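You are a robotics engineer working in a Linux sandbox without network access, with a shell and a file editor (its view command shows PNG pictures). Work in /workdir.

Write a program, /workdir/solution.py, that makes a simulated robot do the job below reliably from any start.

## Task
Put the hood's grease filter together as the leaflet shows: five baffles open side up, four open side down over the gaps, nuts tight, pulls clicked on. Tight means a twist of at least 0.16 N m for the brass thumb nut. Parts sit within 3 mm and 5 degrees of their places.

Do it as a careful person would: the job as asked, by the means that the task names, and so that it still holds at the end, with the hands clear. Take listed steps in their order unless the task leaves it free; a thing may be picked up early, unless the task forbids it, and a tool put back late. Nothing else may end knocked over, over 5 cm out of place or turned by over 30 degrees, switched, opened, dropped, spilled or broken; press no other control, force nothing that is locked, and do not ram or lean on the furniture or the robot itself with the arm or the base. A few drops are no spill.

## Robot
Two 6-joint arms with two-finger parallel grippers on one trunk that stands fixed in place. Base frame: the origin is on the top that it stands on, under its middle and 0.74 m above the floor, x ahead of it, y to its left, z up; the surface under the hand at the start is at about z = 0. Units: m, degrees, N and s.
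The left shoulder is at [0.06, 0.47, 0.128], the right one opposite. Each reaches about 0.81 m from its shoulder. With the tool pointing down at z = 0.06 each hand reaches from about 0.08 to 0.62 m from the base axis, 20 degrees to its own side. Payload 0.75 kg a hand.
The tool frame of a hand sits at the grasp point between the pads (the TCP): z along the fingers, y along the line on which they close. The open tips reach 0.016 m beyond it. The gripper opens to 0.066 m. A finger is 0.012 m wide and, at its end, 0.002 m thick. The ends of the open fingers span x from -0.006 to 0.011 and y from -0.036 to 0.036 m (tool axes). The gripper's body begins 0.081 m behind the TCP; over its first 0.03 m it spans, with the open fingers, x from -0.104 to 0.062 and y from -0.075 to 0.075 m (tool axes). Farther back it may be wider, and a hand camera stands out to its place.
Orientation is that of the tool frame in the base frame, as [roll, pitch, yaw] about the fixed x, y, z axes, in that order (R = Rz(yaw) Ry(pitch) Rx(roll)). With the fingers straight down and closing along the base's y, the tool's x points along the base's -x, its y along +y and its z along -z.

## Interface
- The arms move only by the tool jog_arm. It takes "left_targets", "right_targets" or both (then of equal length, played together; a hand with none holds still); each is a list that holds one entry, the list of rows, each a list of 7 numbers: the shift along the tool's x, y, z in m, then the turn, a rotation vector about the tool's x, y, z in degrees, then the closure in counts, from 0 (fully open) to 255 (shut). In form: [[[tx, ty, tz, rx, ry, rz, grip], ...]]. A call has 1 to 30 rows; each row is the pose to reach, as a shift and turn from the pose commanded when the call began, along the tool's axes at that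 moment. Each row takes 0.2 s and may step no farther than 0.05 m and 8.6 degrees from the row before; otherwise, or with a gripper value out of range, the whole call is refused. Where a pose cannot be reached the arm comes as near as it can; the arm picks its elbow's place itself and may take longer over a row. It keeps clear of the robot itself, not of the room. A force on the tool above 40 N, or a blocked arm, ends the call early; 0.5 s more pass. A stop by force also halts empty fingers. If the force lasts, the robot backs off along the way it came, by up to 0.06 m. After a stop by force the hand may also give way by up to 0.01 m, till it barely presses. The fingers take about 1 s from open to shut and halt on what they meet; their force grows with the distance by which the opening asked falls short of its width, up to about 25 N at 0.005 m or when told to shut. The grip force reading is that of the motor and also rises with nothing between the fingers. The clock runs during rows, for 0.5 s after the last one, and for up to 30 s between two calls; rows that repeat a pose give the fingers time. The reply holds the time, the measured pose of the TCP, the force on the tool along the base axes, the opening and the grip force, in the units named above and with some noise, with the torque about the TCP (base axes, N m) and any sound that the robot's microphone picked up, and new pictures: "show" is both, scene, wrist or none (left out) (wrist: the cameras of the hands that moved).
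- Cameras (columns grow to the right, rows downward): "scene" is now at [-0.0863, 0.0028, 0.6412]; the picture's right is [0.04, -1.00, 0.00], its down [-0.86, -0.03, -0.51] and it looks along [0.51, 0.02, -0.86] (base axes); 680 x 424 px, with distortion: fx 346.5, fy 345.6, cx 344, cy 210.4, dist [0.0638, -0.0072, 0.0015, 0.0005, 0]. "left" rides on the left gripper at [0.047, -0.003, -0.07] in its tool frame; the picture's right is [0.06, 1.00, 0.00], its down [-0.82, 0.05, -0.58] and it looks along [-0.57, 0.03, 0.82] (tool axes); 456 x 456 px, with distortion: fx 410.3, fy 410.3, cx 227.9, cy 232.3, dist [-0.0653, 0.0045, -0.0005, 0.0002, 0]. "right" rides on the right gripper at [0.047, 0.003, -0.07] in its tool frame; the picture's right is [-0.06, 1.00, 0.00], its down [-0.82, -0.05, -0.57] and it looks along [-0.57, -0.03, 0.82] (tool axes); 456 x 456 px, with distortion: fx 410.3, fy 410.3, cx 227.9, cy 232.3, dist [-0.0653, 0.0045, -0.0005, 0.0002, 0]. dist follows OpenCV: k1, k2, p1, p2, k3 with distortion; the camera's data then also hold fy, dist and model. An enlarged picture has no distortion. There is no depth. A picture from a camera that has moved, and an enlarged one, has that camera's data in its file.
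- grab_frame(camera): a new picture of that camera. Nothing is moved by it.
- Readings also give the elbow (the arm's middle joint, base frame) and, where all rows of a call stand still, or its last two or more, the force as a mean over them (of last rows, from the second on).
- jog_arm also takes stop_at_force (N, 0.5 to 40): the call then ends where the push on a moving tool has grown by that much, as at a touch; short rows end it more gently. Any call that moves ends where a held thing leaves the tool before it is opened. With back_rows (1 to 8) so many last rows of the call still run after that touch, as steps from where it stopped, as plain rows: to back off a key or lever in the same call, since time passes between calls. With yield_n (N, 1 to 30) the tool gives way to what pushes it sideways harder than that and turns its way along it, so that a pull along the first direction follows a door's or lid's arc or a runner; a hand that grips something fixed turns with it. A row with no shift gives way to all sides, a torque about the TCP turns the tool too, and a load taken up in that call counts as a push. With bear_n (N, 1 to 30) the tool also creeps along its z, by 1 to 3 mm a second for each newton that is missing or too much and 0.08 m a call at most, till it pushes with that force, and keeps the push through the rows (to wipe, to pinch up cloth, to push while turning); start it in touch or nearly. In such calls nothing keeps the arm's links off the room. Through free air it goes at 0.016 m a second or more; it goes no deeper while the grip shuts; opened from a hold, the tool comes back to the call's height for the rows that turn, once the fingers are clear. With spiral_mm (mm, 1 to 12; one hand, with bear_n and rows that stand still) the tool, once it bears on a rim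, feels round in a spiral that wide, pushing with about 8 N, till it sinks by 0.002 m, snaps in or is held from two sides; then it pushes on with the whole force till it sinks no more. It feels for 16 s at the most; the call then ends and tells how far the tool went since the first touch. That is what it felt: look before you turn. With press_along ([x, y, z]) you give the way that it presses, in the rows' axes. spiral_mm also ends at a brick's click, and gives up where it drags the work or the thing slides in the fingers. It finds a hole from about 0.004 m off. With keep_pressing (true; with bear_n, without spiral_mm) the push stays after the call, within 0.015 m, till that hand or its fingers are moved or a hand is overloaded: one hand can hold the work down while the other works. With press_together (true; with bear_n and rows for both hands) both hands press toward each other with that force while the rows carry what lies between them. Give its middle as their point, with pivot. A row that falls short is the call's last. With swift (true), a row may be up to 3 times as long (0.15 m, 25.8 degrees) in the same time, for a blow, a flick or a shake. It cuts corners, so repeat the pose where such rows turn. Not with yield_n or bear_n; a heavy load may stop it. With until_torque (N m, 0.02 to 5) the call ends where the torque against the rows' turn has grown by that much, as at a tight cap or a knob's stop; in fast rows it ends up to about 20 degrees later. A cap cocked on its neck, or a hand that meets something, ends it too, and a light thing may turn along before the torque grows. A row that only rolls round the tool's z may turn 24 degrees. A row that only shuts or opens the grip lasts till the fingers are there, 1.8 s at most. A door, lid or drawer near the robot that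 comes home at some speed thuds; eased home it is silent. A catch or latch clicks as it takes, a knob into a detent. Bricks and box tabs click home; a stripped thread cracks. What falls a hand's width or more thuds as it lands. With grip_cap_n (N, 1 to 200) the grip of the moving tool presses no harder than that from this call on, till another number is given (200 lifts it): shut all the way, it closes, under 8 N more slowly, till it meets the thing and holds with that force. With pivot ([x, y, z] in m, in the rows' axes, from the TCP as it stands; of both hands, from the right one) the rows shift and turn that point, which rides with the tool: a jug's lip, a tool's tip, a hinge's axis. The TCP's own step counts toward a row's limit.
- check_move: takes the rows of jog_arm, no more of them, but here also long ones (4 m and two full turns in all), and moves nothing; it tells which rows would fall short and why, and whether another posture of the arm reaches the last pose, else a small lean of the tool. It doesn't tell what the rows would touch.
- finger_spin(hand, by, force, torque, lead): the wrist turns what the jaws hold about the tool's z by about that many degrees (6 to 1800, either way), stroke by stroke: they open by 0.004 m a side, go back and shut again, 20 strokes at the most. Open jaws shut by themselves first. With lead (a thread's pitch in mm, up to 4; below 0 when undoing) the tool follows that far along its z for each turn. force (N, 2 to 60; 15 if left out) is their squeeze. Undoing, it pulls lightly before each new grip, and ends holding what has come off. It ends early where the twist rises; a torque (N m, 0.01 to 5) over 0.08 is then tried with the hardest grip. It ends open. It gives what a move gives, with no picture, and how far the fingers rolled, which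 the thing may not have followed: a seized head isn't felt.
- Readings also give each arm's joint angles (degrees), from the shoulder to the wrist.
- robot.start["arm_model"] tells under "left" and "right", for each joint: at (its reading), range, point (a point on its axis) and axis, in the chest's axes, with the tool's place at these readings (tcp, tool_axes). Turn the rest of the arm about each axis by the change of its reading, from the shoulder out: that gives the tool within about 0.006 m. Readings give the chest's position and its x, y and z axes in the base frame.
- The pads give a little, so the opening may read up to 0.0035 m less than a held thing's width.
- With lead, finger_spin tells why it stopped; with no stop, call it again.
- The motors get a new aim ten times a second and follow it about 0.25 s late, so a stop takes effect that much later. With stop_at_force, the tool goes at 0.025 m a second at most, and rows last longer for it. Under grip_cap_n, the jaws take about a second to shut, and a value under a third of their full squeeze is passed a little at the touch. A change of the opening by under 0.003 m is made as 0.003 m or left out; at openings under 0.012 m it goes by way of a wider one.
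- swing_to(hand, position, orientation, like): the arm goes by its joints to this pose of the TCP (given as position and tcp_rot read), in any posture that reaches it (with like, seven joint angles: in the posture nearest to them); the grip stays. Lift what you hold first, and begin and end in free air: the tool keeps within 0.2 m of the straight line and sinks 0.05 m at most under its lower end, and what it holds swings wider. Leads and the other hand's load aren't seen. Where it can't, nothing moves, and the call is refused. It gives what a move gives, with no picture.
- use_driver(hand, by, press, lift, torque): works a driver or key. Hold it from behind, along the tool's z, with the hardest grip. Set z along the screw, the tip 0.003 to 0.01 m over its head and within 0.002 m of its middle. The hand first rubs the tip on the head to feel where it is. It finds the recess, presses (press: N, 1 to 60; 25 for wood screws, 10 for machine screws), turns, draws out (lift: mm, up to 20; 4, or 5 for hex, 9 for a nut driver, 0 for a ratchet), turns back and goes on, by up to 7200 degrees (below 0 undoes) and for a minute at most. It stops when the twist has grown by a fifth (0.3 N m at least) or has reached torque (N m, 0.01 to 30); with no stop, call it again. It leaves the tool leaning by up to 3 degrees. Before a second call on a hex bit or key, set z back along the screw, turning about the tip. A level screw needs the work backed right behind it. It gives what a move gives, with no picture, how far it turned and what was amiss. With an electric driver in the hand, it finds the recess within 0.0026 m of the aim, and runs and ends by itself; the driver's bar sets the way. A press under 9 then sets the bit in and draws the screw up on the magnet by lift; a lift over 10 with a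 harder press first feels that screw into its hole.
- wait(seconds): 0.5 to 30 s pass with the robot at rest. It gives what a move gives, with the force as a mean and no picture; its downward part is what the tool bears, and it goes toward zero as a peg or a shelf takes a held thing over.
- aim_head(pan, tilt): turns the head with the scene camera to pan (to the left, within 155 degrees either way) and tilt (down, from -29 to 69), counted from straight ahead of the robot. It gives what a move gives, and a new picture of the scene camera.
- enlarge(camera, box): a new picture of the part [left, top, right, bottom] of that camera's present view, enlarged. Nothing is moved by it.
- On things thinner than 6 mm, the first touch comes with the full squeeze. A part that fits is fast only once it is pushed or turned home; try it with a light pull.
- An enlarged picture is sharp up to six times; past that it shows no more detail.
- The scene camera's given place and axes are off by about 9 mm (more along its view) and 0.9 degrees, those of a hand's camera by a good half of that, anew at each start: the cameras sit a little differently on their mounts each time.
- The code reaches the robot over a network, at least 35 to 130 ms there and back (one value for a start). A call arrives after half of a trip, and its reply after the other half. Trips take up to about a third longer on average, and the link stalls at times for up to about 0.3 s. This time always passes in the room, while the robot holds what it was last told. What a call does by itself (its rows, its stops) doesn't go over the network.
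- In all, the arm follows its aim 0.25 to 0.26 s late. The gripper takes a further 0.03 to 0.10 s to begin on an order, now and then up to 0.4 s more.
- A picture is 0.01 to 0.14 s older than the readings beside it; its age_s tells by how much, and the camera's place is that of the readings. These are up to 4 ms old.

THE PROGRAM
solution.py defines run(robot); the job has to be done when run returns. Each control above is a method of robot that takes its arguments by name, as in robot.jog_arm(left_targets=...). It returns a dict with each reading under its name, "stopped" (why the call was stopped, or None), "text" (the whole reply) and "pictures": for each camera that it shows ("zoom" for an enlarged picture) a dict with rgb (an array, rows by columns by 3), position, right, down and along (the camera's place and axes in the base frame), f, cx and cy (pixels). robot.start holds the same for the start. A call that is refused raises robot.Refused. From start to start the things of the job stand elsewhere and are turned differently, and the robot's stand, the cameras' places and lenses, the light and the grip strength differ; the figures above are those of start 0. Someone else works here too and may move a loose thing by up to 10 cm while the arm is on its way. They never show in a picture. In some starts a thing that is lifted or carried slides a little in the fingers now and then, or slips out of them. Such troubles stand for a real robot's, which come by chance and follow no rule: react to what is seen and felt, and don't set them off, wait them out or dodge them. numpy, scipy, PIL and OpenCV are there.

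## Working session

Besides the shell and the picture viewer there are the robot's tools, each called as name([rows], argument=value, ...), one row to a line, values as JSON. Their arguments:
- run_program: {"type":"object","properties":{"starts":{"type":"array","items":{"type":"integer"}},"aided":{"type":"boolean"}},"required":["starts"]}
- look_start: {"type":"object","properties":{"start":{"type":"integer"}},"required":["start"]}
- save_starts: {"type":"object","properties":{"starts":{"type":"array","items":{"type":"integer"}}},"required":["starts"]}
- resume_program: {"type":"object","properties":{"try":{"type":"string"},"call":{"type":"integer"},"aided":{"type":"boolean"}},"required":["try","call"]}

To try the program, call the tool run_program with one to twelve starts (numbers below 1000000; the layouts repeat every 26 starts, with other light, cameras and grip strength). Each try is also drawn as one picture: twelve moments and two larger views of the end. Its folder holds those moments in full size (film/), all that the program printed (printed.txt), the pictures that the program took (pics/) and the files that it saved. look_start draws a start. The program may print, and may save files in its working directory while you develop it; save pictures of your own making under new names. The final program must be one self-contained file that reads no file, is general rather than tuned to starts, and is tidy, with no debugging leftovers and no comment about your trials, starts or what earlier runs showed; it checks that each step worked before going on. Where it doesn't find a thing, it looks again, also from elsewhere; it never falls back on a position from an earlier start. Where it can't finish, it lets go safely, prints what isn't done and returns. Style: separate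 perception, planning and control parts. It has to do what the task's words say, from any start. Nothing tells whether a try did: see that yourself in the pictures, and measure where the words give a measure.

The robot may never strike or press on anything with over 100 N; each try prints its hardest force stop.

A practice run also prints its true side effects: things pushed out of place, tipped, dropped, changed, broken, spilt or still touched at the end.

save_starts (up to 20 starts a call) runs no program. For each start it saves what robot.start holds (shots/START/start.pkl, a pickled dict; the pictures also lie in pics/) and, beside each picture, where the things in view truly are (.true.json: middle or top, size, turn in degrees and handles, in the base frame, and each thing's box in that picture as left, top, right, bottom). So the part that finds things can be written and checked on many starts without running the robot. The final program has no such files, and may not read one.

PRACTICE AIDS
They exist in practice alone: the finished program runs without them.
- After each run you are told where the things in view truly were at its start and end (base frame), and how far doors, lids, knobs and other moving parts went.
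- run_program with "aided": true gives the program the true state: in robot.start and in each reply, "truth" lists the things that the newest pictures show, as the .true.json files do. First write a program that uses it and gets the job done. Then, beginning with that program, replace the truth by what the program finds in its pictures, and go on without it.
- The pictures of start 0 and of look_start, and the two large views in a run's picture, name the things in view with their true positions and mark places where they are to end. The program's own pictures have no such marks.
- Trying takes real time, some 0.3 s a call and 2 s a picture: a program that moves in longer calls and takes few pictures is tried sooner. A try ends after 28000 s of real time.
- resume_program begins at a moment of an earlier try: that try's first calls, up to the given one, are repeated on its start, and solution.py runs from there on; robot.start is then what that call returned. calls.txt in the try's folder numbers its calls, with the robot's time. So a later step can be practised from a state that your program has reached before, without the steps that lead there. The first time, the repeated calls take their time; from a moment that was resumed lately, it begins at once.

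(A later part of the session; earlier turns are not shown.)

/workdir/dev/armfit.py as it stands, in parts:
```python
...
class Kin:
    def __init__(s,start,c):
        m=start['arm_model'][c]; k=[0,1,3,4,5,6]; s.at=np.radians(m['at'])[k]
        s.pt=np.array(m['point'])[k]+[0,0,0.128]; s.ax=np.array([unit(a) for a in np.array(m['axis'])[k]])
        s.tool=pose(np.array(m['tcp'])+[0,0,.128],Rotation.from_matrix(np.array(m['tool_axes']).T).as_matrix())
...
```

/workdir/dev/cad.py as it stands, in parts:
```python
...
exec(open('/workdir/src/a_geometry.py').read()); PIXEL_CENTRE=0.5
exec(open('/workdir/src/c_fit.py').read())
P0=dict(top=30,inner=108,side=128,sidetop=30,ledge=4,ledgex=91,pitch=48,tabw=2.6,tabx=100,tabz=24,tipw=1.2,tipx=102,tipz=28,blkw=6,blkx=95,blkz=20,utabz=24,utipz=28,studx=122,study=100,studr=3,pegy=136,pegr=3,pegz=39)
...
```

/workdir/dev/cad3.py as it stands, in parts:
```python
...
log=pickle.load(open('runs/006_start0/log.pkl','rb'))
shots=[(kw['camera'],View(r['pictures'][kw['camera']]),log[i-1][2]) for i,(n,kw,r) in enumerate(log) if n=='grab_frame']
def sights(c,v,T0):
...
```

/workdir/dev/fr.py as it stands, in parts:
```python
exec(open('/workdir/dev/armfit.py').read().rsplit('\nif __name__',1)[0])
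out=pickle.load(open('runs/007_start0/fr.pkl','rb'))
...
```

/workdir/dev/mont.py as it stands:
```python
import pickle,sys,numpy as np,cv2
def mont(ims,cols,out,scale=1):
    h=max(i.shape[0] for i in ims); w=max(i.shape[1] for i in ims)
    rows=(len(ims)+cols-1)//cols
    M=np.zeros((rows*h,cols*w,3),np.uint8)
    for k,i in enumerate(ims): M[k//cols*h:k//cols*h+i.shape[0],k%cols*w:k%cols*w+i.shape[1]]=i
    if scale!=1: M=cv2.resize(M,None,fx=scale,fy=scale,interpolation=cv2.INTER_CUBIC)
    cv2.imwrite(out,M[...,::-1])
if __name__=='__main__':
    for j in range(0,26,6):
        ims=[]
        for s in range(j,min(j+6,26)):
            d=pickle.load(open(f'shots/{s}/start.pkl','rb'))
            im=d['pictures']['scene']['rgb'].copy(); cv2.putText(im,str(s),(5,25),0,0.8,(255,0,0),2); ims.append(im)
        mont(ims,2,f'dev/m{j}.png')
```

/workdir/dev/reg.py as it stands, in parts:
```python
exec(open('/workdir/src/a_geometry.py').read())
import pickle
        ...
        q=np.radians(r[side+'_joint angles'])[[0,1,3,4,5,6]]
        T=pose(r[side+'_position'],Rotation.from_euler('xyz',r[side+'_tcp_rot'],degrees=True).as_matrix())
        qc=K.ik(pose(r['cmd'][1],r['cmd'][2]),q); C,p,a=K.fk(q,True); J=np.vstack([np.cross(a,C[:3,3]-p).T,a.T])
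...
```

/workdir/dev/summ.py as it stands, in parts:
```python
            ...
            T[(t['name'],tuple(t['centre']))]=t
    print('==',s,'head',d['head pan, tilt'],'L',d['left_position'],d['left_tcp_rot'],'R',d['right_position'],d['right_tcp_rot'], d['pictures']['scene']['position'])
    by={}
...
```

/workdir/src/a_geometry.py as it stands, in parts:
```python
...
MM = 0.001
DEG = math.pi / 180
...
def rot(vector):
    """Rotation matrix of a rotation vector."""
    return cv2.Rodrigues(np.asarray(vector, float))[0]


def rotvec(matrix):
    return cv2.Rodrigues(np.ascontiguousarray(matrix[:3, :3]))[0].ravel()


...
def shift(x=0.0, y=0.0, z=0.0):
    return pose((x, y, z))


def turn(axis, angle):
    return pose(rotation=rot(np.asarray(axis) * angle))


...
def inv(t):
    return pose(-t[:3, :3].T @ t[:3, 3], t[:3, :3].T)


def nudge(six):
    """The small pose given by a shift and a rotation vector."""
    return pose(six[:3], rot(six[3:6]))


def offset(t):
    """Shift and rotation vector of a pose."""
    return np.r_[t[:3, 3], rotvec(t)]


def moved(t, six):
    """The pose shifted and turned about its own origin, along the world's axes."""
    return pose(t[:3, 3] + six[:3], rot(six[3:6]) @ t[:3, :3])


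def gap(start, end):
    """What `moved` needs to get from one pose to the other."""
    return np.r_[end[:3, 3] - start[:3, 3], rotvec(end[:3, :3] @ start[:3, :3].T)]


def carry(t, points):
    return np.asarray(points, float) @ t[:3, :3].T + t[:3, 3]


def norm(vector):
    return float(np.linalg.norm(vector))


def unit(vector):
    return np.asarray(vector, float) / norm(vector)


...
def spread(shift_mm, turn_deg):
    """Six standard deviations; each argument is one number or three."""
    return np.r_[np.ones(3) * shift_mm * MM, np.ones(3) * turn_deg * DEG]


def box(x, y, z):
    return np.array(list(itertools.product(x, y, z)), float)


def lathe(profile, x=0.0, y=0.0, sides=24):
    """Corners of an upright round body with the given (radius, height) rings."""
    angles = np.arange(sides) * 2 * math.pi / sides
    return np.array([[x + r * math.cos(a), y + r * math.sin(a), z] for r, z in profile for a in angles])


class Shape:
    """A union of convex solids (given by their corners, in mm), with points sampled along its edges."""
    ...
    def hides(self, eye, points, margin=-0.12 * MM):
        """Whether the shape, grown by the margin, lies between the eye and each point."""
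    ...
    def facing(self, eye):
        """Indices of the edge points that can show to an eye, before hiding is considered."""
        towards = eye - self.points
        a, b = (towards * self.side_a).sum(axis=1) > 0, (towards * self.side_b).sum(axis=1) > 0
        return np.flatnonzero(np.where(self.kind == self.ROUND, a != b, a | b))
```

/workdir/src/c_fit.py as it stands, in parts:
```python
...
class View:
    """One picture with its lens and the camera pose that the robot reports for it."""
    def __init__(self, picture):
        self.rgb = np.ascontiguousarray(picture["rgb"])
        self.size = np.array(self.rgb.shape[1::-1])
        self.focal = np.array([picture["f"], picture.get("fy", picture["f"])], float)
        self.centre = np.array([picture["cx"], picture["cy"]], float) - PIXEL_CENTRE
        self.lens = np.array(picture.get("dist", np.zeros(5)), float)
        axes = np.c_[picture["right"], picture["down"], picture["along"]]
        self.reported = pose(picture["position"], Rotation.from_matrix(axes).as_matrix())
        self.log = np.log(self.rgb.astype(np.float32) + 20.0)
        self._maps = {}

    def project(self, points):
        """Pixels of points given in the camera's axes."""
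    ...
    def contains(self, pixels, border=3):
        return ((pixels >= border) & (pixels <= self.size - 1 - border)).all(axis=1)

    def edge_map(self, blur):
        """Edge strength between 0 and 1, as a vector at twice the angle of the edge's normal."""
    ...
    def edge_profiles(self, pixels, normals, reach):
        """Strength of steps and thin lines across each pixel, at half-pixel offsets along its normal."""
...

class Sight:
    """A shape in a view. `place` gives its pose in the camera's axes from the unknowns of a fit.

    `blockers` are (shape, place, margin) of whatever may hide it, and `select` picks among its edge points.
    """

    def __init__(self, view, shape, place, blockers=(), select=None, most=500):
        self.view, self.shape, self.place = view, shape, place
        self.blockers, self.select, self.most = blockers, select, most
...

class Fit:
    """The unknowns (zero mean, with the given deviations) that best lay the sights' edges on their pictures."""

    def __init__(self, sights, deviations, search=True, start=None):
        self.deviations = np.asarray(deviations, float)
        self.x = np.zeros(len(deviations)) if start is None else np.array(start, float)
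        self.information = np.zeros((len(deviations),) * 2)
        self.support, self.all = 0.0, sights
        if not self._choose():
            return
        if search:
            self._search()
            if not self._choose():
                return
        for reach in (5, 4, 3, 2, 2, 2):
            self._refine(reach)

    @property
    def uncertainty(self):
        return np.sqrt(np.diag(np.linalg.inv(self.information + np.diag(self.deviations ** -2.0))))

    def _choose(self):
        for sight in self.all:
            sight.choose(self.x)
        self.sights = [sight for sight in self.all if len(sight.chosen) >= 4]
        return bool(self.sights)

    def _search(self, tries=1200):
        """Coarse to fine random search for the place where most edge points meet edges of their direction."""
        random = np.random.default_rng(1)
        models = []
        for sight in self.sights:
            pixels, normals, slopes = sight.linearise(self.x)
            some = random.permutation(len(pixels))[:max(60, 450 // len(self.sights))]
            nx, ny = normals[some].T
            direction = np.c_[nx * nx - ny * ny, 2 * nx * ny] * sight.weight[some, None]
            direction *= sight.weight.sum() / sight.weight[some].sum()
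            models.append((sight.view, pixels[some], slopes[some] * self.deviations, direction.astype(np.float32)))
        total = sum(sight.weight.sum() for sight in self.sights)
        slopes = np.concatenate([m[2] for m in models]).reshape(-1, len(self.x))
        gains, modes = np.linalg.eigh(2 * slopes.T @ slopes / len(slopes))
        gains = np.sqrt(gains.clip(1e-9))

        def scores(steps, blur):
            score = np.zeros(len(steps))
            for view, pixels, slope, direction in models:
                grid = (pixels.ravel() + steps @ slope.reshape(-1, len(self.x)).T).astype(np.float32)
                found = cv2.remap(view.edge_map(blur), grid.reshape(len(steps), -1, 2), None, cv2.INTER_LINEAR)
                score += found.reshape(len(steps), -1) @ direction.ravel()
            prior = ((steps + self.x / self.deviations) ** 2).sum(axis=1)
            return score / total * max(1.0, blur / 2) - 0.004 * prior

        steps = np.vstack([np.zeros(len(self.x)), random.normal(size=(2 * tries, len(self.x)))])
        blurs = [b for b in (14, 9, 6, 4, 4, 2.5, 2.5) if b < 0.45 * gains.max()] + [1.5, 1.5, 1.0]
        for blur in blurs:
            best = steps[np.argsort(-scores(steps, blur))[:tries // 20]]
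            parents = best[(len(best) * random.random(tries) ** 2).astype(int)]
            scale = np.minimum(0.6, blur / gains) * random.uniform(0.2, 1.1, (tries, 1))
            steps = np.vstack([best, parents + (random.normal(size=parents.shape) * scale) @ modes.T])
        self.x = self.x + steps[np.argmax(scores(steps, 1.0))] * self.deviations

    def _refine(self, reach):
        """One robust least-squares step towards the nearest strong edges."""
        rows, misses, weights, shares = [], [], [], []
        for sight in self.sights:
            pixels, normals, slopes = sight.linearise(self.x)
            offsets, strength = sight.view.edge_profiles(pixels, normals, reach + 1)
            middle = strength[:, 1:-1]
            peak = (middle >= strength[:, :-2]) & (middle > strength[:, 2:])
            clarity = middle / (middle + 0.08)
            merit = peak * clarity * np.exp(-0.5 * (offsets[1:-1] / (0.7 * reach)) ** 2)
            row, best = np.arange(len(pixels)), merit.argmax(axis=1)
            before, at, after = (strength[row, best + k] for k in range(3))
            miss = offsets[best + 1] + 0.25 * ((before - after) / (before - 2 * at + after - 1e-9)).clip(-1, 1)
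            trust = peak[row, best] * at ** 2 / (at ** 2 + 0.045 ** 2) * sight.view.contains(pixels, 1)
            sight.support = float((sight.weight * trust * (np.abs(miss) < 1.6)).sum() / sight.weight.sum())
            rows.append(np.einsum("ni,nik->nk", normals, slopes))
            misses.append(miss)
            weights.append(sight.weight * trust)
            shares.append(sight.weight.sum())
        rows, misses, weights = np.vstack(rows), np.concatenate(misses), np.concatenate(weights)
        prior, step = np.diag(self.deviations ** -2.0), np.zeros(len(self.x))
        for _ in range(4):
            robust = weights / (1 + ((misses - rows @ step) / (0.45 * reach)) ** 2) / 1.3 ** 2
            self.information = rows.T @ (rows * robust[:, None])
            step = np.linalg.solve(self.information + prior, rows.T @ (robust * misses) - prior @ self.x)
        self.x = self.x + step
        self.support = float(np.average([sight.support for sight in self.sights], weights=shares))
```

```bash
cd /workdir; python3 - <<'E'
s=open('src/a_geometry.py').read()
s=s.replace("    return cv2.Rodrigues(np.ascontiguousarray(matrix[:3, :3]))[0].ravel()","    return Rotation.from_matrix(matrix[:3, :3]).as_rotvec()")
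s=s.replace('''def carry(t, points):''','''def between(start, end, share):
    return moved(start, gap(start, end) * share)


def carry(t, points):''')
open('src/a_geometry.py','w').write(s)
E
cat > src/b_models.py <<'E'
# ======================================================================================
# Models of the parts and of the robot
# ======================================================================================

def frame_solids():
    """The frame, with its origin on the table under its middle and x along the baffles."""
    for s in (1, -1):
        yield box((s * 106.7, s * 136), (-144, 144), (0, 28))
        yield box((-106.7, 106.7), (s * 126.2, s * 144), (0, 28))
        yield box((s * 89, s * 106.7), (-126.2, 126.2), (0, 4))
        yield lathe([(3, 28), (3, 38)], 0, s * 135, 16)
        for y in (-100, 100):
            yield lathe([(3, 28), (3, 49)], s * 121, y, 16)
        for k in range(-4, 5):
            y, foot = 24 * k, 21.7 if k % 2 else 4
            yield np.vstack([box((s * 99, s * 106.7), (y - 2.75, y + 2.75), (foot, 25)),
                             box((s * 100.5, s * 106.7), (y - 1.2, y + 1.2), (28.1,))])
            if k % 2:
                yield box((s * 91, s * 106.7), (y - 5.8, y + 5.8), (4, foot))


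def baffle_solids():
    """A baffle with its open side up: two walls and a web with a notch in each end."""
    yield box((-97.3, 97.3), (-3.3, 3.3), (-7, -6.5))
    for s in (1, -1):
        yield box((-105, 105), (s * 15.5, s * 16), (-7, 7))
        yield box((-105, 105), (s * 3.3, s * 15.5), (-7, -6.5))


FRAME = Shape(frame_solids())
BAFFLE = Shape(baffle_solids())
BAR = Shape([box((-144, 144), (-18, 18), (-3, 3))],
            holes=[(x, 0, 3 * face, 3.35, face) for x in (-100, 100) for face in (1, -1)])
NUT = Shape([lathe([(13, -3.5), (13, 6.5)]), lathe([(8, -6.5), (8, -3.5)])], holes=[(0, 0, 6.5, 3.3, 1)])
PULL = Shape([lathe([(12, 1), (12, 14)]), lathe([(7.5, -14), (7.5, 1)])])

GRIPPER = Shape([box((-32, 32), (-75, 75), (-115, -81)), box((-126, -32), (-25, 25), (-150, -81)),
                 box((32, 62), (-15, 15), (-110, -58)), box((-35, 35), (-35, 35), (-235, -115))], step=12)
LINK = Shape([box((-32, 32), (-28, 28), (0, 300))], step=30)
FINGER_TIP = 16 * MM
FINGER_MIDDLE = 3 * MM
FULL_OPENING = 66 * MM


@functools.cache
def fingers(opening_mm):
    sections = ((16, -2.2, 8.4, 1.5), (-50, -13, 23, 18), (-81, -13, 23, 18))
    return Shape([[(x, s * (opening_mm / 2 + y), z) for z, *xs, thick in sections for x in xs for y in (0, thick)]
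                  for s in (1, -1)], step=8)


@functools.cache
def finger_faces(opening_mm):
    """The outlines of the fingers' inner faces, which the hand's own camera sees."""
    corners = ((-2.2, 0, 16), (8.45, -0.8, 16), (23, 1.7, -50), (-13.1, 0, -50))
    return Shape([[(x, s * (opening_mm / 2 + y), z) for x, y, z in corners] for s in (1, -1)])


class Linkage:
    """An arm's geometry. Its joints are waist, shoulder, elbow, forearm roll, wrist pitch and wrist roll."""

    UPPER_ARM, FOREARM, HAND = 0.3059, 0.3, 0.2
    LOWEST = np.radians([-170, -88, 16, -170, 14, -172])
    HIGHEST = np.radians([170, 78, 162, 170, 122, 172])

    def __init__(self, shoulder):
        self.shoulder = np.asarray(shoulder, float)

    def links(self, joints):
        """Poses of the upper arm at the shoulder, the forearm at the elbow, and the tool."""
        waist, shoulder, elbow, twist, pitch, roll = joints
        upper = rot(Z * waist) @ rot(Y * shoulder)
        fore = upper @ rot(Y * elbow)
        hand = fore @ rot(Z * twist) @ rot(Y * pitch) @ rot(Z * roll)
        middle = self.shoulder + self.UPPER_ARM * upper[:, 2]
        return (pose(self.shoulder, upper), pose(middle, fore),
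                pose(middle + self.FOREARM * fore[:, 2] + self.HAND * hand[:, 2], hand))

    def tool(self, joints):
        return self.links(joints)[2]

    def solve(self, tool):
        """Joint angles for a tool pose, with the elbow up; the elbow comes out straight if it is too far."""
        x, y, z = tool[:3, 3] - self.HAND * tool[:3, 2] - self.shoulder
        a, b = self.UPPER_ARM, self.FOREARM
        waist = math.atan2(y, x)
        elbow = math.acos(np.clip((x * x + y * y + z * z - a * a - b * b) / (2 * a * b), -1, 1))
        shoulder = math.atan2(math.hypot(x, y), z) - math.atan2(b * math.sin(elbow), a + b * math.cos(elbow))
        m = (rot(Z * waist) @ rot(Y * (shoulder + elbow))).T @ tool[:3, :3]
        return np.array([waist, shoulder, elbow, math.atan2(m[1, 2], m[0, 2]),
                         math.acos(np.clip(m[2, 2], -1, 1)), math.atan2(m[2, 1], -m[2, 0])])

    def allows(self, joints, margin=0.0):
        return bool((joints > self.LOWEST + margin).all() and (joints < self.HIGHEST - margin).all())

    def weight_torques(self, joints, load):
        """What the arm's own weight and a load at the fingers (kg) ask of each joint, in N m."""
        upper, fore, tool = self.links(joints)
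        elbow, tip = fore[:3, 3], tool[:3, 3]
        wrist = tip - self.HAND * tool[:3, 2]
        masses = [(0.8, (self.shoulder + elbow) / 2), (0.9, (elbow + wrist) / 2), (0.9, (wrist + tip) / 2), (load, tip)]
        pitch_axis = fore[:3, :3] @ rot(Z * joints[3]) @ Y
        axes = [(self.shoulder, upper[:3, 1], 0), (elbow, upper[:3, 1], 1), (wrist, fore[:3, 2], 2), (wrist, pitch_axis, 2)]
        torques = [sum(9.81 * mass * np.cross(Z, centre - point) @ axis for mass, centre in masses[first:])
                   for point, axis, first in axes]
        return np.r_[0.0, torques, 0.0]
E
python3 - <<'E'
s=open('/workdir/src/c_fit.py').read()
head=s[:s.index('class Sight:')].replace("np.array([picture[\"cx\"], picture[\"cy\"]], float) - PIXEL_CENTRE","np.array([picture[\"cx\"], picture[\"cy\"]], float) - 0.5")
body='''class Fit:
    """Lays the edges of a shape on a picture.

    `place` gives the shape's pose in the camera's axes from six unknowns of zero mean and unit deviation, and
    `blockers` gives from them the (shape, pose, margin) of whatever may hide it. `support` is the share of the
    edges that were found, and `extent` tells how much of the shape was in sight.
    """

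    MOST_POINTS = 500

    def __init__(self, view, shape, place, blockers):
        self.view, self.shape, self.place, self.blockers = view, shape, place, blockers
        self.unknowns, self.information = np.zeros(6), np.zeros((6, 6))
        self.support = self.extent = 0.0
        if self._choose() and self._search() and self._choose():
            for reach in (5, 4, 3, 2, 2, 2):
                self._refine(reach)

    def _choose(self):
        """Picks the edge points that should be visible, and tells whether there are enough."""
        shape, view, in_camera = self.shape, self.view, self.place(self.unknowns)
        eye = inv(in_camera)[:3, 3]
        index = shape.facing(eye)
        points = carry(in_camera, shape.points[index])
        pixels = view.project(points)
        ahead = view.project(points + MM * shape.tangents[index] @ in_camera[:3, :3].T) - pixels
        good = view.contains(pixels) & (points[:, 2] > 0.02)
        good &= np.linalg.norm(ahead, axis=1) > 0.3 * MM * view.focal[0] / np.maximum(points[:, 2], 0.02)
        cells = np.c_[pixels // 5, np.arctan2(ahead[:, 1], ahead[:, 0]) % math.pi // 0.8, shape.edge[index]][good]
        index = index[good][np.unique(cells, axis=0, return_index=True)[1]]
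        index = np.random.default_rng(0).permutation(index)[:3 * self.MOST_POINTS]
        index = index[~shape.hides(eye, shape.points[index])]
        for other, placed, margin in self.blockers(self.unknowns):
            to_other = inv(placed)
            index = index[~other.hides(to_other[:3, 3], carry(to_other @ in_camera, shape.points[index]), margin)]
        self.chosen = index[:self.MOST_POINTS]
        edges = shape.edge[self.chosen]
        self.weight = np.bincount(edges, minlength=1)[edges] ** -0.4
        self.extent = float(self.weight.sum())
        return len(self.chosen) >= 6

    def pixels(self, unknowns, ahead=0.0):
        points = self.shape.points[self.chosen] + ahead * self.shape.tangents[self.chosen]
        return self.view.project(carry(self.place(unknowns), points))

    def _linearise(self):
        """Pixels of the chosen points, their edge normals, and how the pixels move with the unknowns."""
        pixels = self.pixels(self.unknowns)
        along = self.pixels(self.unknowns, 0.1 * MM) - pixels
        normals = along[:, ::-1] * [-1, 1] / (np.linalg.norm(along, axis=1, keepdims=True) + 1e-12)
        slopes = np.stack([self.pixels(self.unknowns + step) - pixels for step in np.eye(6) * 0.01], axis=2) / 0.01
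        return pixels, normals, slopes

    def _search(self, tries=1200):
        """Coarse to fine random search for the place where most edge points meet edges of their direction."""
        random = np.random.default_rng(1)
        pixels, normals, slopes = self._linearise()
        nx, ny = normals.T
        direction = (np.c_[nx * nx - ny * ny, 2 * nx * ny] * self.weight[:, None] / self.extent).astype(np.float32)
        slopes = slopes.reshape(-1, 6)
        gains, modes = np.linalg.eigh(2 * slopes.T @ slopes / len(slopes))
        gains = np.sqrt(gains.clip(1e-9))

        def scores(steps, blur):
            grid = (pixels.ravel() + steps @ slopes.T).astype(np.float32).reshape(len(steps), -1, 2)
            found = cv2.remap(self.view.edge_map(blur), grid, None, cv2.INTER_LINEAR).reshape(len(steps), -1)
            return found @ direction.ravel() * max(1.0, blur / 2) - 0.004 * (steps ** 2).sum(axis=1)

        steps = np.vstack([np.zeros(6), random.normal(size=(2 * tries, 6))])
        for blur in [b for b in (14, 9, 6, 4, 4, 2.5, 2.5) if b < 0.45 * gains.max()] + [1.5, 1.5, 1.0]:
            best = steps[np.argsort(-scores(steps, blur))[:tries // 20]]
            parents = best[(len(best) * random.random(tries) ** 2).astype(int)]
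            scale = np.minimum(0.6, blur / gains) * random.uniform(0.2, 1.1, (tries, 1))
            steps = np.vstack([best, parents + (random.normal(size=parents.shape) * scale) @ modes.T])
        self.unknowns = steps[np.argmax(scores(steps, 1.0))]
        return True

    def _refine(self, reach):
        """One robust least-squares step towards the nearest strong edges."""
        pixels, normals, slopes = self._linearise()
        offsets, strength = self.view.edge_profiles(pixels, normals, reach + 1)
        middle = strength[:, 1:-1]
        peak = (middle >= strength[:, :-2]) & (middle > strength[:, 2:])
        merit = peak * middle / (middle + 0.08) * np.exp(-0.5 * (offsets[1:-1] / (0.7 * reach)) ** 2)
        row, best = np.arange(len(pixels)), merit.argmax(axis=1)
        before, at, after = (strength[row, best + k] for k in range(3))
        misses = offsets[best + 1] + 0.25 * ((before - after) / (before - 2 * at + after - 1e-9)).clip(-1, 1)
        weights = self.weight * peak[row, best] * at ** 2 / (at ** 2 + 0.045 ** 2) * self.view.contains(pixels, 1)
        self.found = weights * (np.abs(misses) < 1.6) / self.weight
        self.support = float(self.found @ self.weight / self.extent)
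        rows, step = np.einsum("ni,nik->nk", normals, slopes), np.zeros(6)
        for _ in range(4):
            robust = weights / (1 + ((misses - rows @ step) / (0.45 * reach)) ** 2) / 1.3 ** 2
            self.information = rows.T @ (rows * robust[:, None])
            step = np.linalg.solve(self.information + np.eye(6), rows.T @ (robust * misses) - self.unknowns)
        self.unknowns = self.unknowns + step
'''
open('/workdir/src/c_fit.py','w').write(head+body)
E
cat > src/d_belief.py <<'E'
# ======================================================================================
# Perception: what the robot believes about itself and the things
# ======================================================================================

class Belief:
    """A Kalman filter over the small errors of every calibration and pose, kept in blocks of six."""

    def __init__(self):
        self.mean, self.covariance = np.zeros(0), np.zeros((0, 0))

    def add(self, deviations):
        block = np.arange(6) + len(self.mean)
        self.mean, self.covariance = np.pad(self.mean, (0, 6)), np.pad(self.covariance, (0, 6))
        self.loosen(block, deviations)
        return block

    def loosen(self, block, deviations):
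        self.covariance[block, block] += deviations ** 2

    def fade(self, block, keep, deviations):
        """Keeps a share of what is known of a block and replaces the rest by fresh uncertainty."""
        self.mean[block] *= keep
        self.covariance[block] *= keep
        self.covariance[:, block] *= keep
        self.loosen(block, deviations * math.sqrt(1 - keep ** 2))

    def modes(self, body, other):
        """The six independent changes of the state that make up the doubt about one body's pose in another's axes."""
        index = np.union1d(body.unknowns, other.unknowns)
        back = inv(inv(other.pose()) @ body.pose())
        slopes = np.zeros((6, len(self.mean)))
        for i in index:
            state = self.mean.copy()
            state[i] += 1e-5
            slopes[:, i] = offset(back @ inv(other.pose(state)) @ body.pose(state)) * [1, 1, 1, 0.1, 0.1, 0.1] / 1e-5
        variances, directions = np.linalg.eigh(slopes @ self.covariance @ slopes.T)
        return self.covariance @ slopes.T @ directions / np.sqrt(variances.clip(1e-14))

    def fit(self, view, camera, body, shape, blockers):
        """Fits a body's shape to a picture within the present doubt. Blockers are (body, shape, margin)."""
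        modes = self.modes(body, camera)

        def in_camera(thing, unknowns):
            state = self.mean + modes @ unknowns
            return inv(camera.pose(state)) @ thing.pose(state)

        fit = Fit(view, shape, lambda unknowns: in_camera(body, unknowns),
                  lambda unknowns: [(s, in_camera(b, unknowns), margin) for b, s, margin in blockers])
        fit.modes = modes
        return fit

    def accept(self, fit):
        self.mean = self.mean + fit.modes @ fit.unknowns
        self.covariance -= fit.modes @ (np.eye(6) - np.linalg.inv(np.eye(6) + fit.information)) @ fit.modes.T


class Body:
    """Something whose pose, on a parent or in the room, is known up to one block of the belief."""

    def __init__(self, belief, parent, nominal, deviations):
        self.belief, self.parent, self.nominal = belief, parent, nominal
        self.block = belief.add(deviations)

    def put(self, parent, nominal, deviations):
        """Starts afresh from a pose in the parent's axes."""
        self.parent, self.nominal = parent, nominal
        self.belief.fade(self.block, 0.0, deviations)

    def loosen(self, deviations):
        self.belief.loosen(self.block, deviations)

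    @property
    def unknowns(self):
        return np.r_[self.block, self.parent.unknowns] if self.parent else self.block

    def local(self, state=None):
        return self.nominal @ nudge((self.belief.mean if state is None else state)[self.block])

    def pose(self, state=None):
        return self.parent.pose(state) @ self.local(state) if self.parent else self.local(state)


class Hand:
    """Where an arm's tool truly is, given what its motors read: the arm's base, its joints' zeros and its
    camera all sit a little off, and some slack changes with the posture."""

    SLACK = np.radians([0.07, 0.08, 0.08, 0.15, 0.15, 0.15])

    def __init__(self, belief, side, start):
        self.belief, self.side = belief, side
        shoulder = np.add(start["chest position"], start["arm_model"][side]["point"][1])
        self.linkage = Linkage(shoulder)
        self.base = Body(belief, None, pose(shoulder), spread(5, 0.4))
        self.zeros = belief.add(np.radians([1.5, 1.5, 1.5, 3.5, 2.5, 3.5]))
        self.slack = belief.add(self.SLACK)
        self.camera = Body(belief, self, np.eye(4), spread((3, 3, 6), 0.35))
        self.unknowns = np.r_[self.base.block, self.zeros, self.slack]
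        self.mounts = []
        self.joints = None
        self.read(start)

    def read(self, reply):
        """Takes over the readings of a reply."""
        angles = Rotation.from_euler("xyz", reply[self.side + "_tcp_rot"], degrees=True)
        self.reading = pose(reply[self.side + "_position"], angles.as_matrix())
        self.opening = reply[self.side + "_gripper_width"]
        self._move_to(self.linkage.solve(self.reading))

    def read_view(self, view):
        """Takes the posture from the pose that came with the hand's picture, which is finer than the reading."""
        self.mounts.append(offset(inv(self.reading) @ view.reported))
        self.camera.nominal = nudge(np.median(self.mounts, axis=0))
        self._move_to(self.linkage.solve(view.reported @ inv(self.camera.nominal)))

    def _move_to(self, joints):
        if self.joints is not None:
            self.belief.fade(self.slack, math.exp(-norm(joints - self.joints) / (40 * DEG)), self.SLACK)
        self.joints = joints

    def _stand(self, state):
        return self.base.pose(state) @ pose(-self.linkage.shoulder)

    def links(self, joints, state=None):
        """True poses of the upper arm, the forearm and the tool at these readings."""
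        state = self.belief.mean if state is None else state
        stand = self._stand(state)
        return [stand @ link for link in self.linkage.links(joints + state[self.zeros] + state[self.slack])]

    def pose(self, state=None):
        return self.links(self.joints, state)[2]

    def joints_for(self, target):
        """The readings at which the tool truly has this pose, whether or not the arm can take them."""
        state = self.belief.mean
        joints = self.linkage.solve(inv(self._stand(state)) @ target)
        if joints[2] == 0:
            return joints
        return joints - state[self.zeros] - state[self.slack]

    def reaches(self, target, margin=0.0):
        return self.linkage.allows(self.joints_for(target), margin)

    def leaned(self, target):
        """The pose, leaning towards the shoulder as far as is needed to reach its position."""
        axis = unit(np.cross(-target[:3, 2], self.linkage.shoulder - target[:3, 3]))
        for angle in np.arange(0, 60, 0.25) * DEG:
            result = moved(target, np.r_[0, 0, 0, axis * angle])
            if self.joints_for(result)[2] > Linkage.LOWEST[2]:
                break
        return result
E
```

```text
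(no output)
```

```bash
cd /workdir; python3 - <<'E'
s=open('src/d_belief.py').read()
a=s.index('    def fit(self, view, camera'); b=s.index('    def accept(')
s=s[:a]+'''    def fit(self, view, camera, body, shape, blockers):
        """Fits a body's shape to a picture, within the present doubt.

        `blockers` gives, for a state, the (shape, pose, margin) of whatever may hide the body.
        """
        modes = self.modes(body, camera)

        def place(unknowns):
            state = self.mean + modes @ unknowns
            return inv(camera.pose(state)) @ body.pose(state)

        def in_the_way(unknowns):
            state = self.mean + modes @ unknowns
            to_camera = inv(camera.pose(state))
            return [(other, to_camera @ placed, margin) for other, placed, margin in blockers(state)]

        fit = Fit(view, shape, place, in_the_way)
        fit.modes = modes
        return fit

'''+s[b:]
s=s.replace('''    def joints_for(self, target):''','''    def solids(self, joints, state=None):
        """The (shape, pose) of the arm's pieces, with the fingers first."""
        upper, fore, tool = self.links(joints, state)
        return [(fingers(round(self.opening / MM)), tool), (GRIPPER, tool), (LINK, fore), (LINK, upper)]

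    def joints_for(self, target):''')
open('src/d_belief.py','w').write(s)
E
cat > src/g_arm.py <<'E'
# ======================================================================================
# Control: one arm
# ======================================================================================

class Arm:
    """Moves one arm. Its joints are soft and rub, so each command allows for the sag and friction expected."""

    DITHER = (1, 1.2, 0, -1.2, -1.1, 0, 1, 0.9, 0, -0.8, -0.7, 0)
    ROW_SHIFT, ROW_TURN = 0.042, 7.4 * DEG

    def __init__(self, link, hand):
        self.link, self.hand, self.side = link, hand, hand.side
        self.closure, self.load = 0, 0.0
        self.bias = np.zeros(6)
        self.lose_track()

    def softness(self, joints):
        """How far each joint rests beyond its command, and by how much friction can hold it to either side."""
        torques = self.hand.linkage.weight_torques(joints, self.load)
        sag = np.radians([0, 0.133, 0.16, 0.6, 0.6, 0] * torques) + self.bias
        return sag, np.radians([0.13, 0.15 + 0.07 * abs(torques[1]), 0.4, 0.17, 0.25, 0.15])

    def lose_track(self):
        """Guesses the commanded pose from the readings, after a call that went its own way."""
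        self.goal = self.hand.joints
        self.aim = self.hand.linkage.tool(self.goal - self.softness(self.goal)[0])
        self.tracked = False

    def regain_track(self):
        """Sets the commanded pose outright. The tool has to be in free air."""
        angles = Rotation.from_matrix(self.aim[:3, :3]).as_euler("xyz", degrees=True)
        self.link.call("swing_to", hand=self.side, position=self.aim[:3, 3].tolist(), orientation=angles.tolist(),
                       like=self.link.reply[self.side + "_joint angles"])
        self.tracked = True

    def play(self, commands, **options):
        """Sends joint commands as rows. Returns why the robot stopped early, or None."""
        for first in range(0, len(commands), 22):
            poses = [self.hand.linkage.tool(joints) for joints in commands[first:first + 22]]
            steps = [offset(inv(self.aim) @ p) for p in poses]
            rows = [[*step[:3].tolist(), *(step[3:] / DEG).tolist(), self.closure] for step in steps]
            stopped = self.link.call("jog_arm", **{self.side + "_targets": [rows]}, **options)["stopped"]
            if stopped:
                self.lose_track()
                return stopped
            self.aim = poses[-1]
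        return None

    def follow(self, path, pace=1.0):
        """Runs along a list of joint angles, with a gentle start and stop."""
        path = np.vstack([self.goal, *path])
        steps = [gap(a, b) for a, b in itertools.pairwise(map(self.hand.linkage.tool, path))]
        rows = np.cumsum([0] + [1e-6 + max(norm(s[:3]) / self.ROW_SHIFT, norm(s[3:]) / self.ROW_TURN) for s in steps])
        count = math.ceil(rows[-1] / pace) + 2
        speeds = np.minimum(np.minimum(np.arange(count) + 1, count - np.arange(count)), 3)
        marks = np.cumsum(np.r_[0, speeds]) / speeds.sum() * rows[-1]
        points = np.column_stack([np.interp(marks, rows, angles) for angles in path.T])
        commands = []
        for before, joints in itertools.pairwise(points):
            sag, friction = self.softness(joints)
            commands.append(joints - sag + friction * np.tanh((joints - before) / (0.03 * DEG)))
        self.goal = path[-1]
        return self.play(commands)

    def line(self, start, end):
        """Joint angles along a straight line between true poses."""
        step = gap(start, end)
        count = math.ceil(max(norm(step[:3]) / (10 * MM), norm(step[3:]) / (3 * DEG), 0.1))
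        return [self.hand.joints_for(self.hand.leaned(moved(start, step * (k + 1) / count))) for k in range(count)]

    def intended(self):
        """The true pose at which the tool was last meant to be."""
        return self.hand.links(self.goal)[2]

    def slide(self, target, pace=0.5):
        return self.follow(self.line(self.intended(), target), pace)

    def settle(self, target):
        """Shakes the joints gently about a pose close by, so that friction lets them rest there."""
        self.goal = joints = self.hand.joints_for(self.hand.leaned(target))
        sag, friction = self.softness(joints)
        way = np.where(joints >= self.hand.joints, 1, -1)
        if not self.play([joints - sag + way * friction * share for share in self.DITHER]):
            self.bias += 0.6 * np.clip(self.hand.joints - joints, -0.8 * DEG, 0.8 * DEG)

    def open_to(self, width):
        self.closure = int(np.clip(round(255 * (1 - width / FULL_OPENING)), 0, 255))
        self.link.call("jog_arm", **{self.side + "_targets": [[[0, 0, 0, 0, 0, 0, self.closure]]]})


class Link:
    """Passes calls to the robot and their readings to the hands."""

    def __init__(self, robot, hands):
        self.robot, self.hands, self.reply = robot, hands, robot.start

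    def call(self, name, **arguments):
        reply = getattr(self.robot, name)(**arguments)
        if "left_position" in reply:
            self.reply = reply
            for hand in self.hands.values():
                hand.read(reply)
        return reply
E
cat > src/e_eyes.py <<'E'
# ======================================================================================
# Perception: looking at things that are known
# ======================================================================================

class Thing(Body):
    """The frame or one of the parts."""

    def __init__(self, belief, shape, place, deviations):
        super().__init__(belief, None, place, deviations)
        self.shape = shape


class Eyes:
    """Takes pictures and corrects the belief by them."""

    def __init__(self, link, belief):
        self.link, self.belief, self.hands = link, belief, link.hands
        self.things = []
        self.wide = View(link.reply["pictures"]["scene"])
        self.head = Body(belief, None, self.wide.reported, spread((4.5, 4.5, 8), 0.6))

    def from_hand(self, side):
        hand = self.hands[side]
        view = View(self.link.call("grab_frame", camera=side)["pictures"][side])
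        hand.read_view(view)
        view.camera = hand.camera
        return view

    def aim_head(self, point):
        x, y, z = point - self.head.pose()[:3, 3]
        pan, tilt = math.atan2(point[1], point[0] + 0.12) / DEG, math.atan2(-z, math.hypot(x, y)) / DEG
        self.wide = View(self.link.call("aim_head", pan=pan, tilt=min(tilt, 68.0))["pictures"]["scene"])
        self.head.nominal = self.wide.reported

    def from_head(self, points, border=0.02):
        """An enlarged picture of the head's camera that holds these points."""
        for _ in range(2):
            local = carry(inv(self.head.pose()), points)
            pixels = self.wide.project(local)
            if self.wide.contains(pixels, 15).all():
                break
            self.aim_head(points.mean(axis=0))
        half = np.ptp(pixels, axis=0) / 2 + border * self.wide.focal / local[:, 2].mean()
        half = np.clip((half / self.wide.size).max(), 1 / 12, 0.45) * self.wide.size
        middle = np.clip((pixels.min(axis=0) + pixels.max(axis=0)) / 2, half, self.wide.size - half)
        corners = np.r_[middle - half, middle + half].round().astype(int).tolist()
        view = View(self.link.call("enlarge", camera="scene", box=corners)["pictures"]["zoom"])
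        self.head.nominal, view.camera = view.reported, self.head
        return view

    def fit(self, view, thing):
        def blockers(state):
            found = [(other.shape, other.pose(state), -0.12 * MM) for other in self.things if other is not thing]
            for hand in self.hands.values():
                solids = hand.solids(hand.joints, state)
                found.append((*solids[0], 1.5 * MM))
                if view.camera is not hand.camera:
                    found += [(*solid, 5 * MM) for solid in solids[1:]]
            return found

        return self.belief.fit(view, view.camera, thing, thing.shape, blockers)

    def see(self, view, thing, least=0.6):
        """Whether the picture shows the thing about where it is believed to be; if so, the belief learns from it."""
        fit = self.fit(view, thing)
        if fit.support >= least:
            self.belief.accept(fit)
        return fit.support >= least

    def see_fingers(self, view, side):
        """Finds where the hand's camera sits by the outline of the empty fingers."""
        hand = self.hands[side]
        fit = self.belief.fit(view, hand.camera, hand, finger_faces(round(hand.opening / MM)), lambda state: [])
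        if fit.support >= 0.7:
            self.belief.accept(fit)
E
cat > dev/load.py <<'E'
"""exec this to get the src modules plus debugging helpers"""
import glob,os,sys,time,pickle
for _f in sorted(glob.glob('/workdir/src/[a-z]_*.py')): exec(compile(open(_f).read(),_f,'exec'))
sys.path.insert(0,'/workdir/dev')
from mont import mont
np.set_printoptions(suppress=True,linewidth=200,precision=2)
def mmd(g): return np.r_[g[:3]*1000,g[3:]/DEG].round(1)
def draw(fit,k=1,im=None):
    if im is None: im=cv2.resize(fit.view.rgb,None,fx=k,fy=k,interpolation=cv2.INTER_CUBIC)
    if len(fit.chosen) and hasattr(fit,'found') and len(fit.found)==len(fit.chosen):
        for u,v,f in zip(fit.pixels(fit.unknowns,-0.0003),fit.pixels(fit.unknowns,0.0003),fit.found):
            cv2.line(im,tuple((((u+.5)*k-.5)*16).astype(int)),tuple((((v+.5)*k-.5)*16).astype(int)),(0,255,0) if f>.5 else (255,0,0),1,cv2.LINE_AA,4)
    return im
def save(name,im): cv2.imwrite(name,np.ascontiguousarray(im[...,::-1]))
NAMES={id(FRAME):'frame',id(BAFFLE):'baffle',id(BAR):'bar',id(NUT):'nut',id(PULL):'pull'}
class Dbg:
    n=0; t0=time.time(); calls=0; time=0; file=None
def log(*a):
    if Dbg.file is None: Dbg.file=open('log.txt','a')
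    print('[%d %.0fs]'%(Dbg.calls,Dbg.time),*a,file=Dbg.file,flush=True)
def instrument(pics=True):
    os.makedirs('fits',exist_ok=True)
    f0=Belief.fit
    def fit(self,view,camera,body,shape,blockers):
        t=time.time(); f=f0(self,view,camera,body,shape,blockers); Dbg.n+=1
        name=NAMES.get(id(shape),'other'); ch=offset(inv(f.place(np.zeros(6)))@f.place(f.unknowns))
        log('  fit %03d'%Dbg.n,name,'sup %.2f ext %.0f |u| %.1f'%(f.support,f.extent,norm(f.unknowns)),mmd(ch),'%.2fs'%(time.time()-t))
        if pics:
            im=draw(f); cv2.putText(im,'%d c%d %s %.2f'%(Dbg.n,Dbg.calls,name,f.support),(4,16),0,0.5,(255,255,0),1); cv2.imwrite('fits/%03d.jpg'%Dbg.n,im[...,::-1],[cv2.IMWRITE_JPEG_QUALITY,92])
        return f
    Belief.fit=fit
    c0=Link.call
    def call(self,name,**kw):
        r=c0(self,name,**kw); Dbg.calls+=1; Dbg.time=r.get('time',Dbg.time)
        if r.get('stopped'): log('STOPPED',name,r['stopped'])
        extra=[l for l in r['text'].split('\n') if not l.startswith(('time','left_','right_','chest','head pan','left joints','right joints'))]
        if extra and name not in('enlarge','grab_frame'): log('TEXT',name,extra)
        return r
    Link.call=call
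    s0=Arm.settle
    def settle(self,target):
        b=self.bias.copy(); s0(self,target)
        log('  settle',self.side[0],mmd(gap(target,self.hand.pose())),'dq',(self.hand.joints-self.goal)/DEG,'bias',b/DEG)
        with open('/workdir/dev/settles.txt','a') as f: print(self.side,self.load,int(self.tracked),*self.goal,*(self.goal-self.hand.linkage.solve(self.aim)),*(self.hand.joints-self.goal),file=f)
    Arm.settle=settle
DOWN=rot(Y*math.pi)
E
cat > solution.py <<'E'
exec(open('/workdir/dev/load.py').read())
def down(x,y,z,yaw=0,lean=0): return pose((x,y,z),rot(Z*yaw*DEG)@rot(-Y*lean*DEG)@DOWN)
def run(robot):
    instrument()
    belief=Belief(); hands={s:Hand(belief,s,robot.start) for s in SIDES}; link=Link(robot,hands); eyes=Eyes(link,belief)
    arms={s:Arm(link,hands[s]) for s in SIDES}
    def go(s,T):
        a=arms[s]; q=hands[s].joints_for(hands[s].leaned(T)); a.follow(np.linspace(a.goal,q,20)); log('go',s,mmd(gap(T,hands[s].pose())),(hands[s].joints-q)/DEG)
    def park(s):
        a=arms[s]; a.follow(np.linspace(a.goal,np.radians([90 if s=='left' else -90,-5,100,0,85,0]),20))
    for s in SIDES:
        arms[s].regain_track(); log('tracked'); park(s); log('parked')
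    for pan in (-90,90): link.call('aim_head',pan=pan,tilt=40)
    eyes.aim_head(np.array([.35,.07,0]))
    frame=Thing(belief,FRAME,shift(.37,.07,0),spread((10,10,.05),(.02,.02,3))); eyes.things.append(frame)
    eyes.see(eyes.from_head(carry(frame.pose(),FRAME.corners)),frame)
    log('frame',mmd(offset(frame.pose())))
    for s,sg in (('left',1),('right',-1)):
        P=[down(.3,.1,.2),down(.25,.15,.13,-35,10),down(.36,.06,.12,30,0),down(.22,0,.1,0,-10)] if sg>0 else [down(.28,-.02,.2),down(.25,-.05,.13,35,10),down(.36,-.06,.12,70,0),down(.22,0.03,.1,0,-10)]
        go(s,down(.2,sg*.2,.15)); v=eyes.from_hand(s); eyes.see_fingers(v,s)
        arms[s].open_to(.03); v=eyes.from_hand(s); eyes.see_fingers(v,s); arms[s].open_to(.066)
        for T in P:
            go(s,T); eyes.see(eyes.from_hand(s),frame)
            log('zeros',belief.mean[hands[s].zeros]/DEG,'base',mmd(belief.mean[hands[s].base.block]),'mount',mmd(belief.mean[hands[s].camera.block]),'frame',mmd(offset(frame.pose())))
        if s=='left': park(s)
    keep=[]
    for shape,c in ((NUT,(.115,-.09,.0065)),(PULL,(.071,-.299,.014))):
        t=Thing(belief,shape,shift(*c),spread((5,5,.05),(.02,.02,.02))); eyes.things.append(t)
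        for yaw,lean,d in ((70,0,.06),(70,25,.05),(70,38,.035)) if shape is NUT else ((30,0,.07),(30,25,.06),(30,38,.04)):
            T=down(*c,yaw,lean)@shift(0,0,-d); go('right',T); v=eyes.from_hand('right'); eyes.see(v,t,.3)
            u=v.project(carry(inv(v.camera.pose()),[t.pose()[:3,3]]))[0]
            z=link.call('enlarge',camera='right',box=[int(u[0]-65),int(u[1]-65),int(u[0]+65),int(u[1]+65)])
            keep.append((z['pictures']['zoom'],inv(v.camera.pose())@t.pose()))
        go('right',down(c[0]+.03,c[1],.13,50))
    pickle.dump(keep,open('keep.pkl','wb'))
    park('right')
    a=arms['left']; F=frame.pose(); g=F@down(-.116,0,.13)@shift(-FINGER_MIDDLE)@turn(Z,90*DEG)
    go('left',g); eyes.see(eyes.from_hand('left'),frame); g=frame.pose()@down(-.117,0.003,.13,-90)
    go('left',g); a.open_to(.055); a.slide(shift(z=-.095)@g); a.open_to(0); log('width',hands['left'].opening,link.reply['left_force'])
    for k in range(1,5):
        T=shift(-.02*k,0,-.095)@g; a.slide(T,.2); log('drag',mmd(gap(T,hands['left'].pose())),link.reply['left_force'],hands['left'].opening)
    a.open_to(.055); a.slide(shift(-.08)@g); park('left')
    frame.put(None,shift(-.075)@frame.pose(),spread((10,10,.05),(.02,.02,3)))
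    eyes.see(eyes.from_head(carry(frame.pose(),FRAME.corners)),frame); log('frame',mmd(offset(frame.pose())))
E
```

```text
(no output)
```

run_program(starts=[0])

```text
start 0: the program crashed; ended at 64 s after 43 calls; force stops 0; side effects: none; picture: runs/009_start0/film.png
truly, at the start (base frame, m): filter frame middle [0.37, 0.07, 0.025], turned -90.0 degrees; filter baffle middle [0.33, 0.511, 0.016], turned 90.0 degrees; filter baffle middle [0.33, 0.453, 0.016], turned 90.0 degrees; filter baffle middle [0.33, 0.395, 0.016], turned -90.0 degrees; filter baffle middle [0.33, 0.337, 0.016], turned 90.0 degrees; filter baffle middle [0.33, 0.279, 0.016], turned -90.0 degrees; filter baffle middle [0.323, -0.12, 0.016], turned 90.0 degrees; filter baffle middle [0.323, -0.176, 0.016], turned -90.0 degrees; filter baffle middle [0.323, -0.232, 0.016], turned 90.0 degrees; filter baffle middle [0.324, -0.288, 0.016], turned 90.0 degrees; blue clamp bar middle [0.493, 0.395, 0.021], turned -90.0 degrees; blue clamp bar middle [0.486, -0.245, 0.021], turned -90.0 degrees; black pull middle [0.39, -0.34, 0.023], turned 90.0 degrees; black pull middle [0.071, -0.299, 0.014], turned -29.0 degrees; brass thumb nut middle [0.279, -0.489, 0.007], turned -25.0 degrees; brass thumb nut middle [0.115, -0.09, 0.007], turned -2.0 degrees
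truly, at the end (base frame, m): filter frame middle [0.37, 0.07, 0.025], turned -90.0 degrees; filter baffle middle [0.33, 0.511, 0.016], turned 90.0 degrees; filter baffle middle [0.33, 0.453, 0.016], turned 90.0 degrees; filter baffle middle [0.33, 0.395, 0.016], turned -90.0 degrees; filter baffle middle [0.33, 0.337, 0.016], turned 90.0 degrees; filter baffle middle [0.33, 0.279, 0.016], turned -90.0 degrees; filter baffle middle [0.323, -0.12, 0.016], turned 90.0 degrees; filter baffle middle [0.323, -0.176, 0.016], turned -90.0 degrees; filter baffle middle [0.323, -0.232, 0.016], turned 90.0 degrees; filter baffle middle [0.324, -0.288, 0.016], turned 90.0 degrees; blue clamp bar middle [0.493, 0.395, 0.021], turned -90.0 degrees; blue clamp bar middle [0.486, -0.245, 0.021], turned -90.0 degrees; black pull middle [0.071, -0.299, 0.014], turned -29.0 degrees; brass thumb nut middle [0.279, -0.489, 0.007], turned -25.0 degrees; brass thumb nut middle [0.115, -0.09, 0.007], turned -2.0 degrees; brass thumb nut middle [0.621, -0.286, 0.007], turned 157.0 degrees
Traceback (most recent call last):
  File "solution.py", line 32, in run
    z=link.call('enlarge',camera='right',box=[int(u[0]-65),int(u[1]-65),int(u[0]+65),int(u[1]+65)])
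  File "<string>", line 34, in call
  File "/workdir/src/g_arm.py", line 98, in call
    reply = getattr(self.robot, name)(**arguments)
Refused: -92 is not a number from 0 to 456
```

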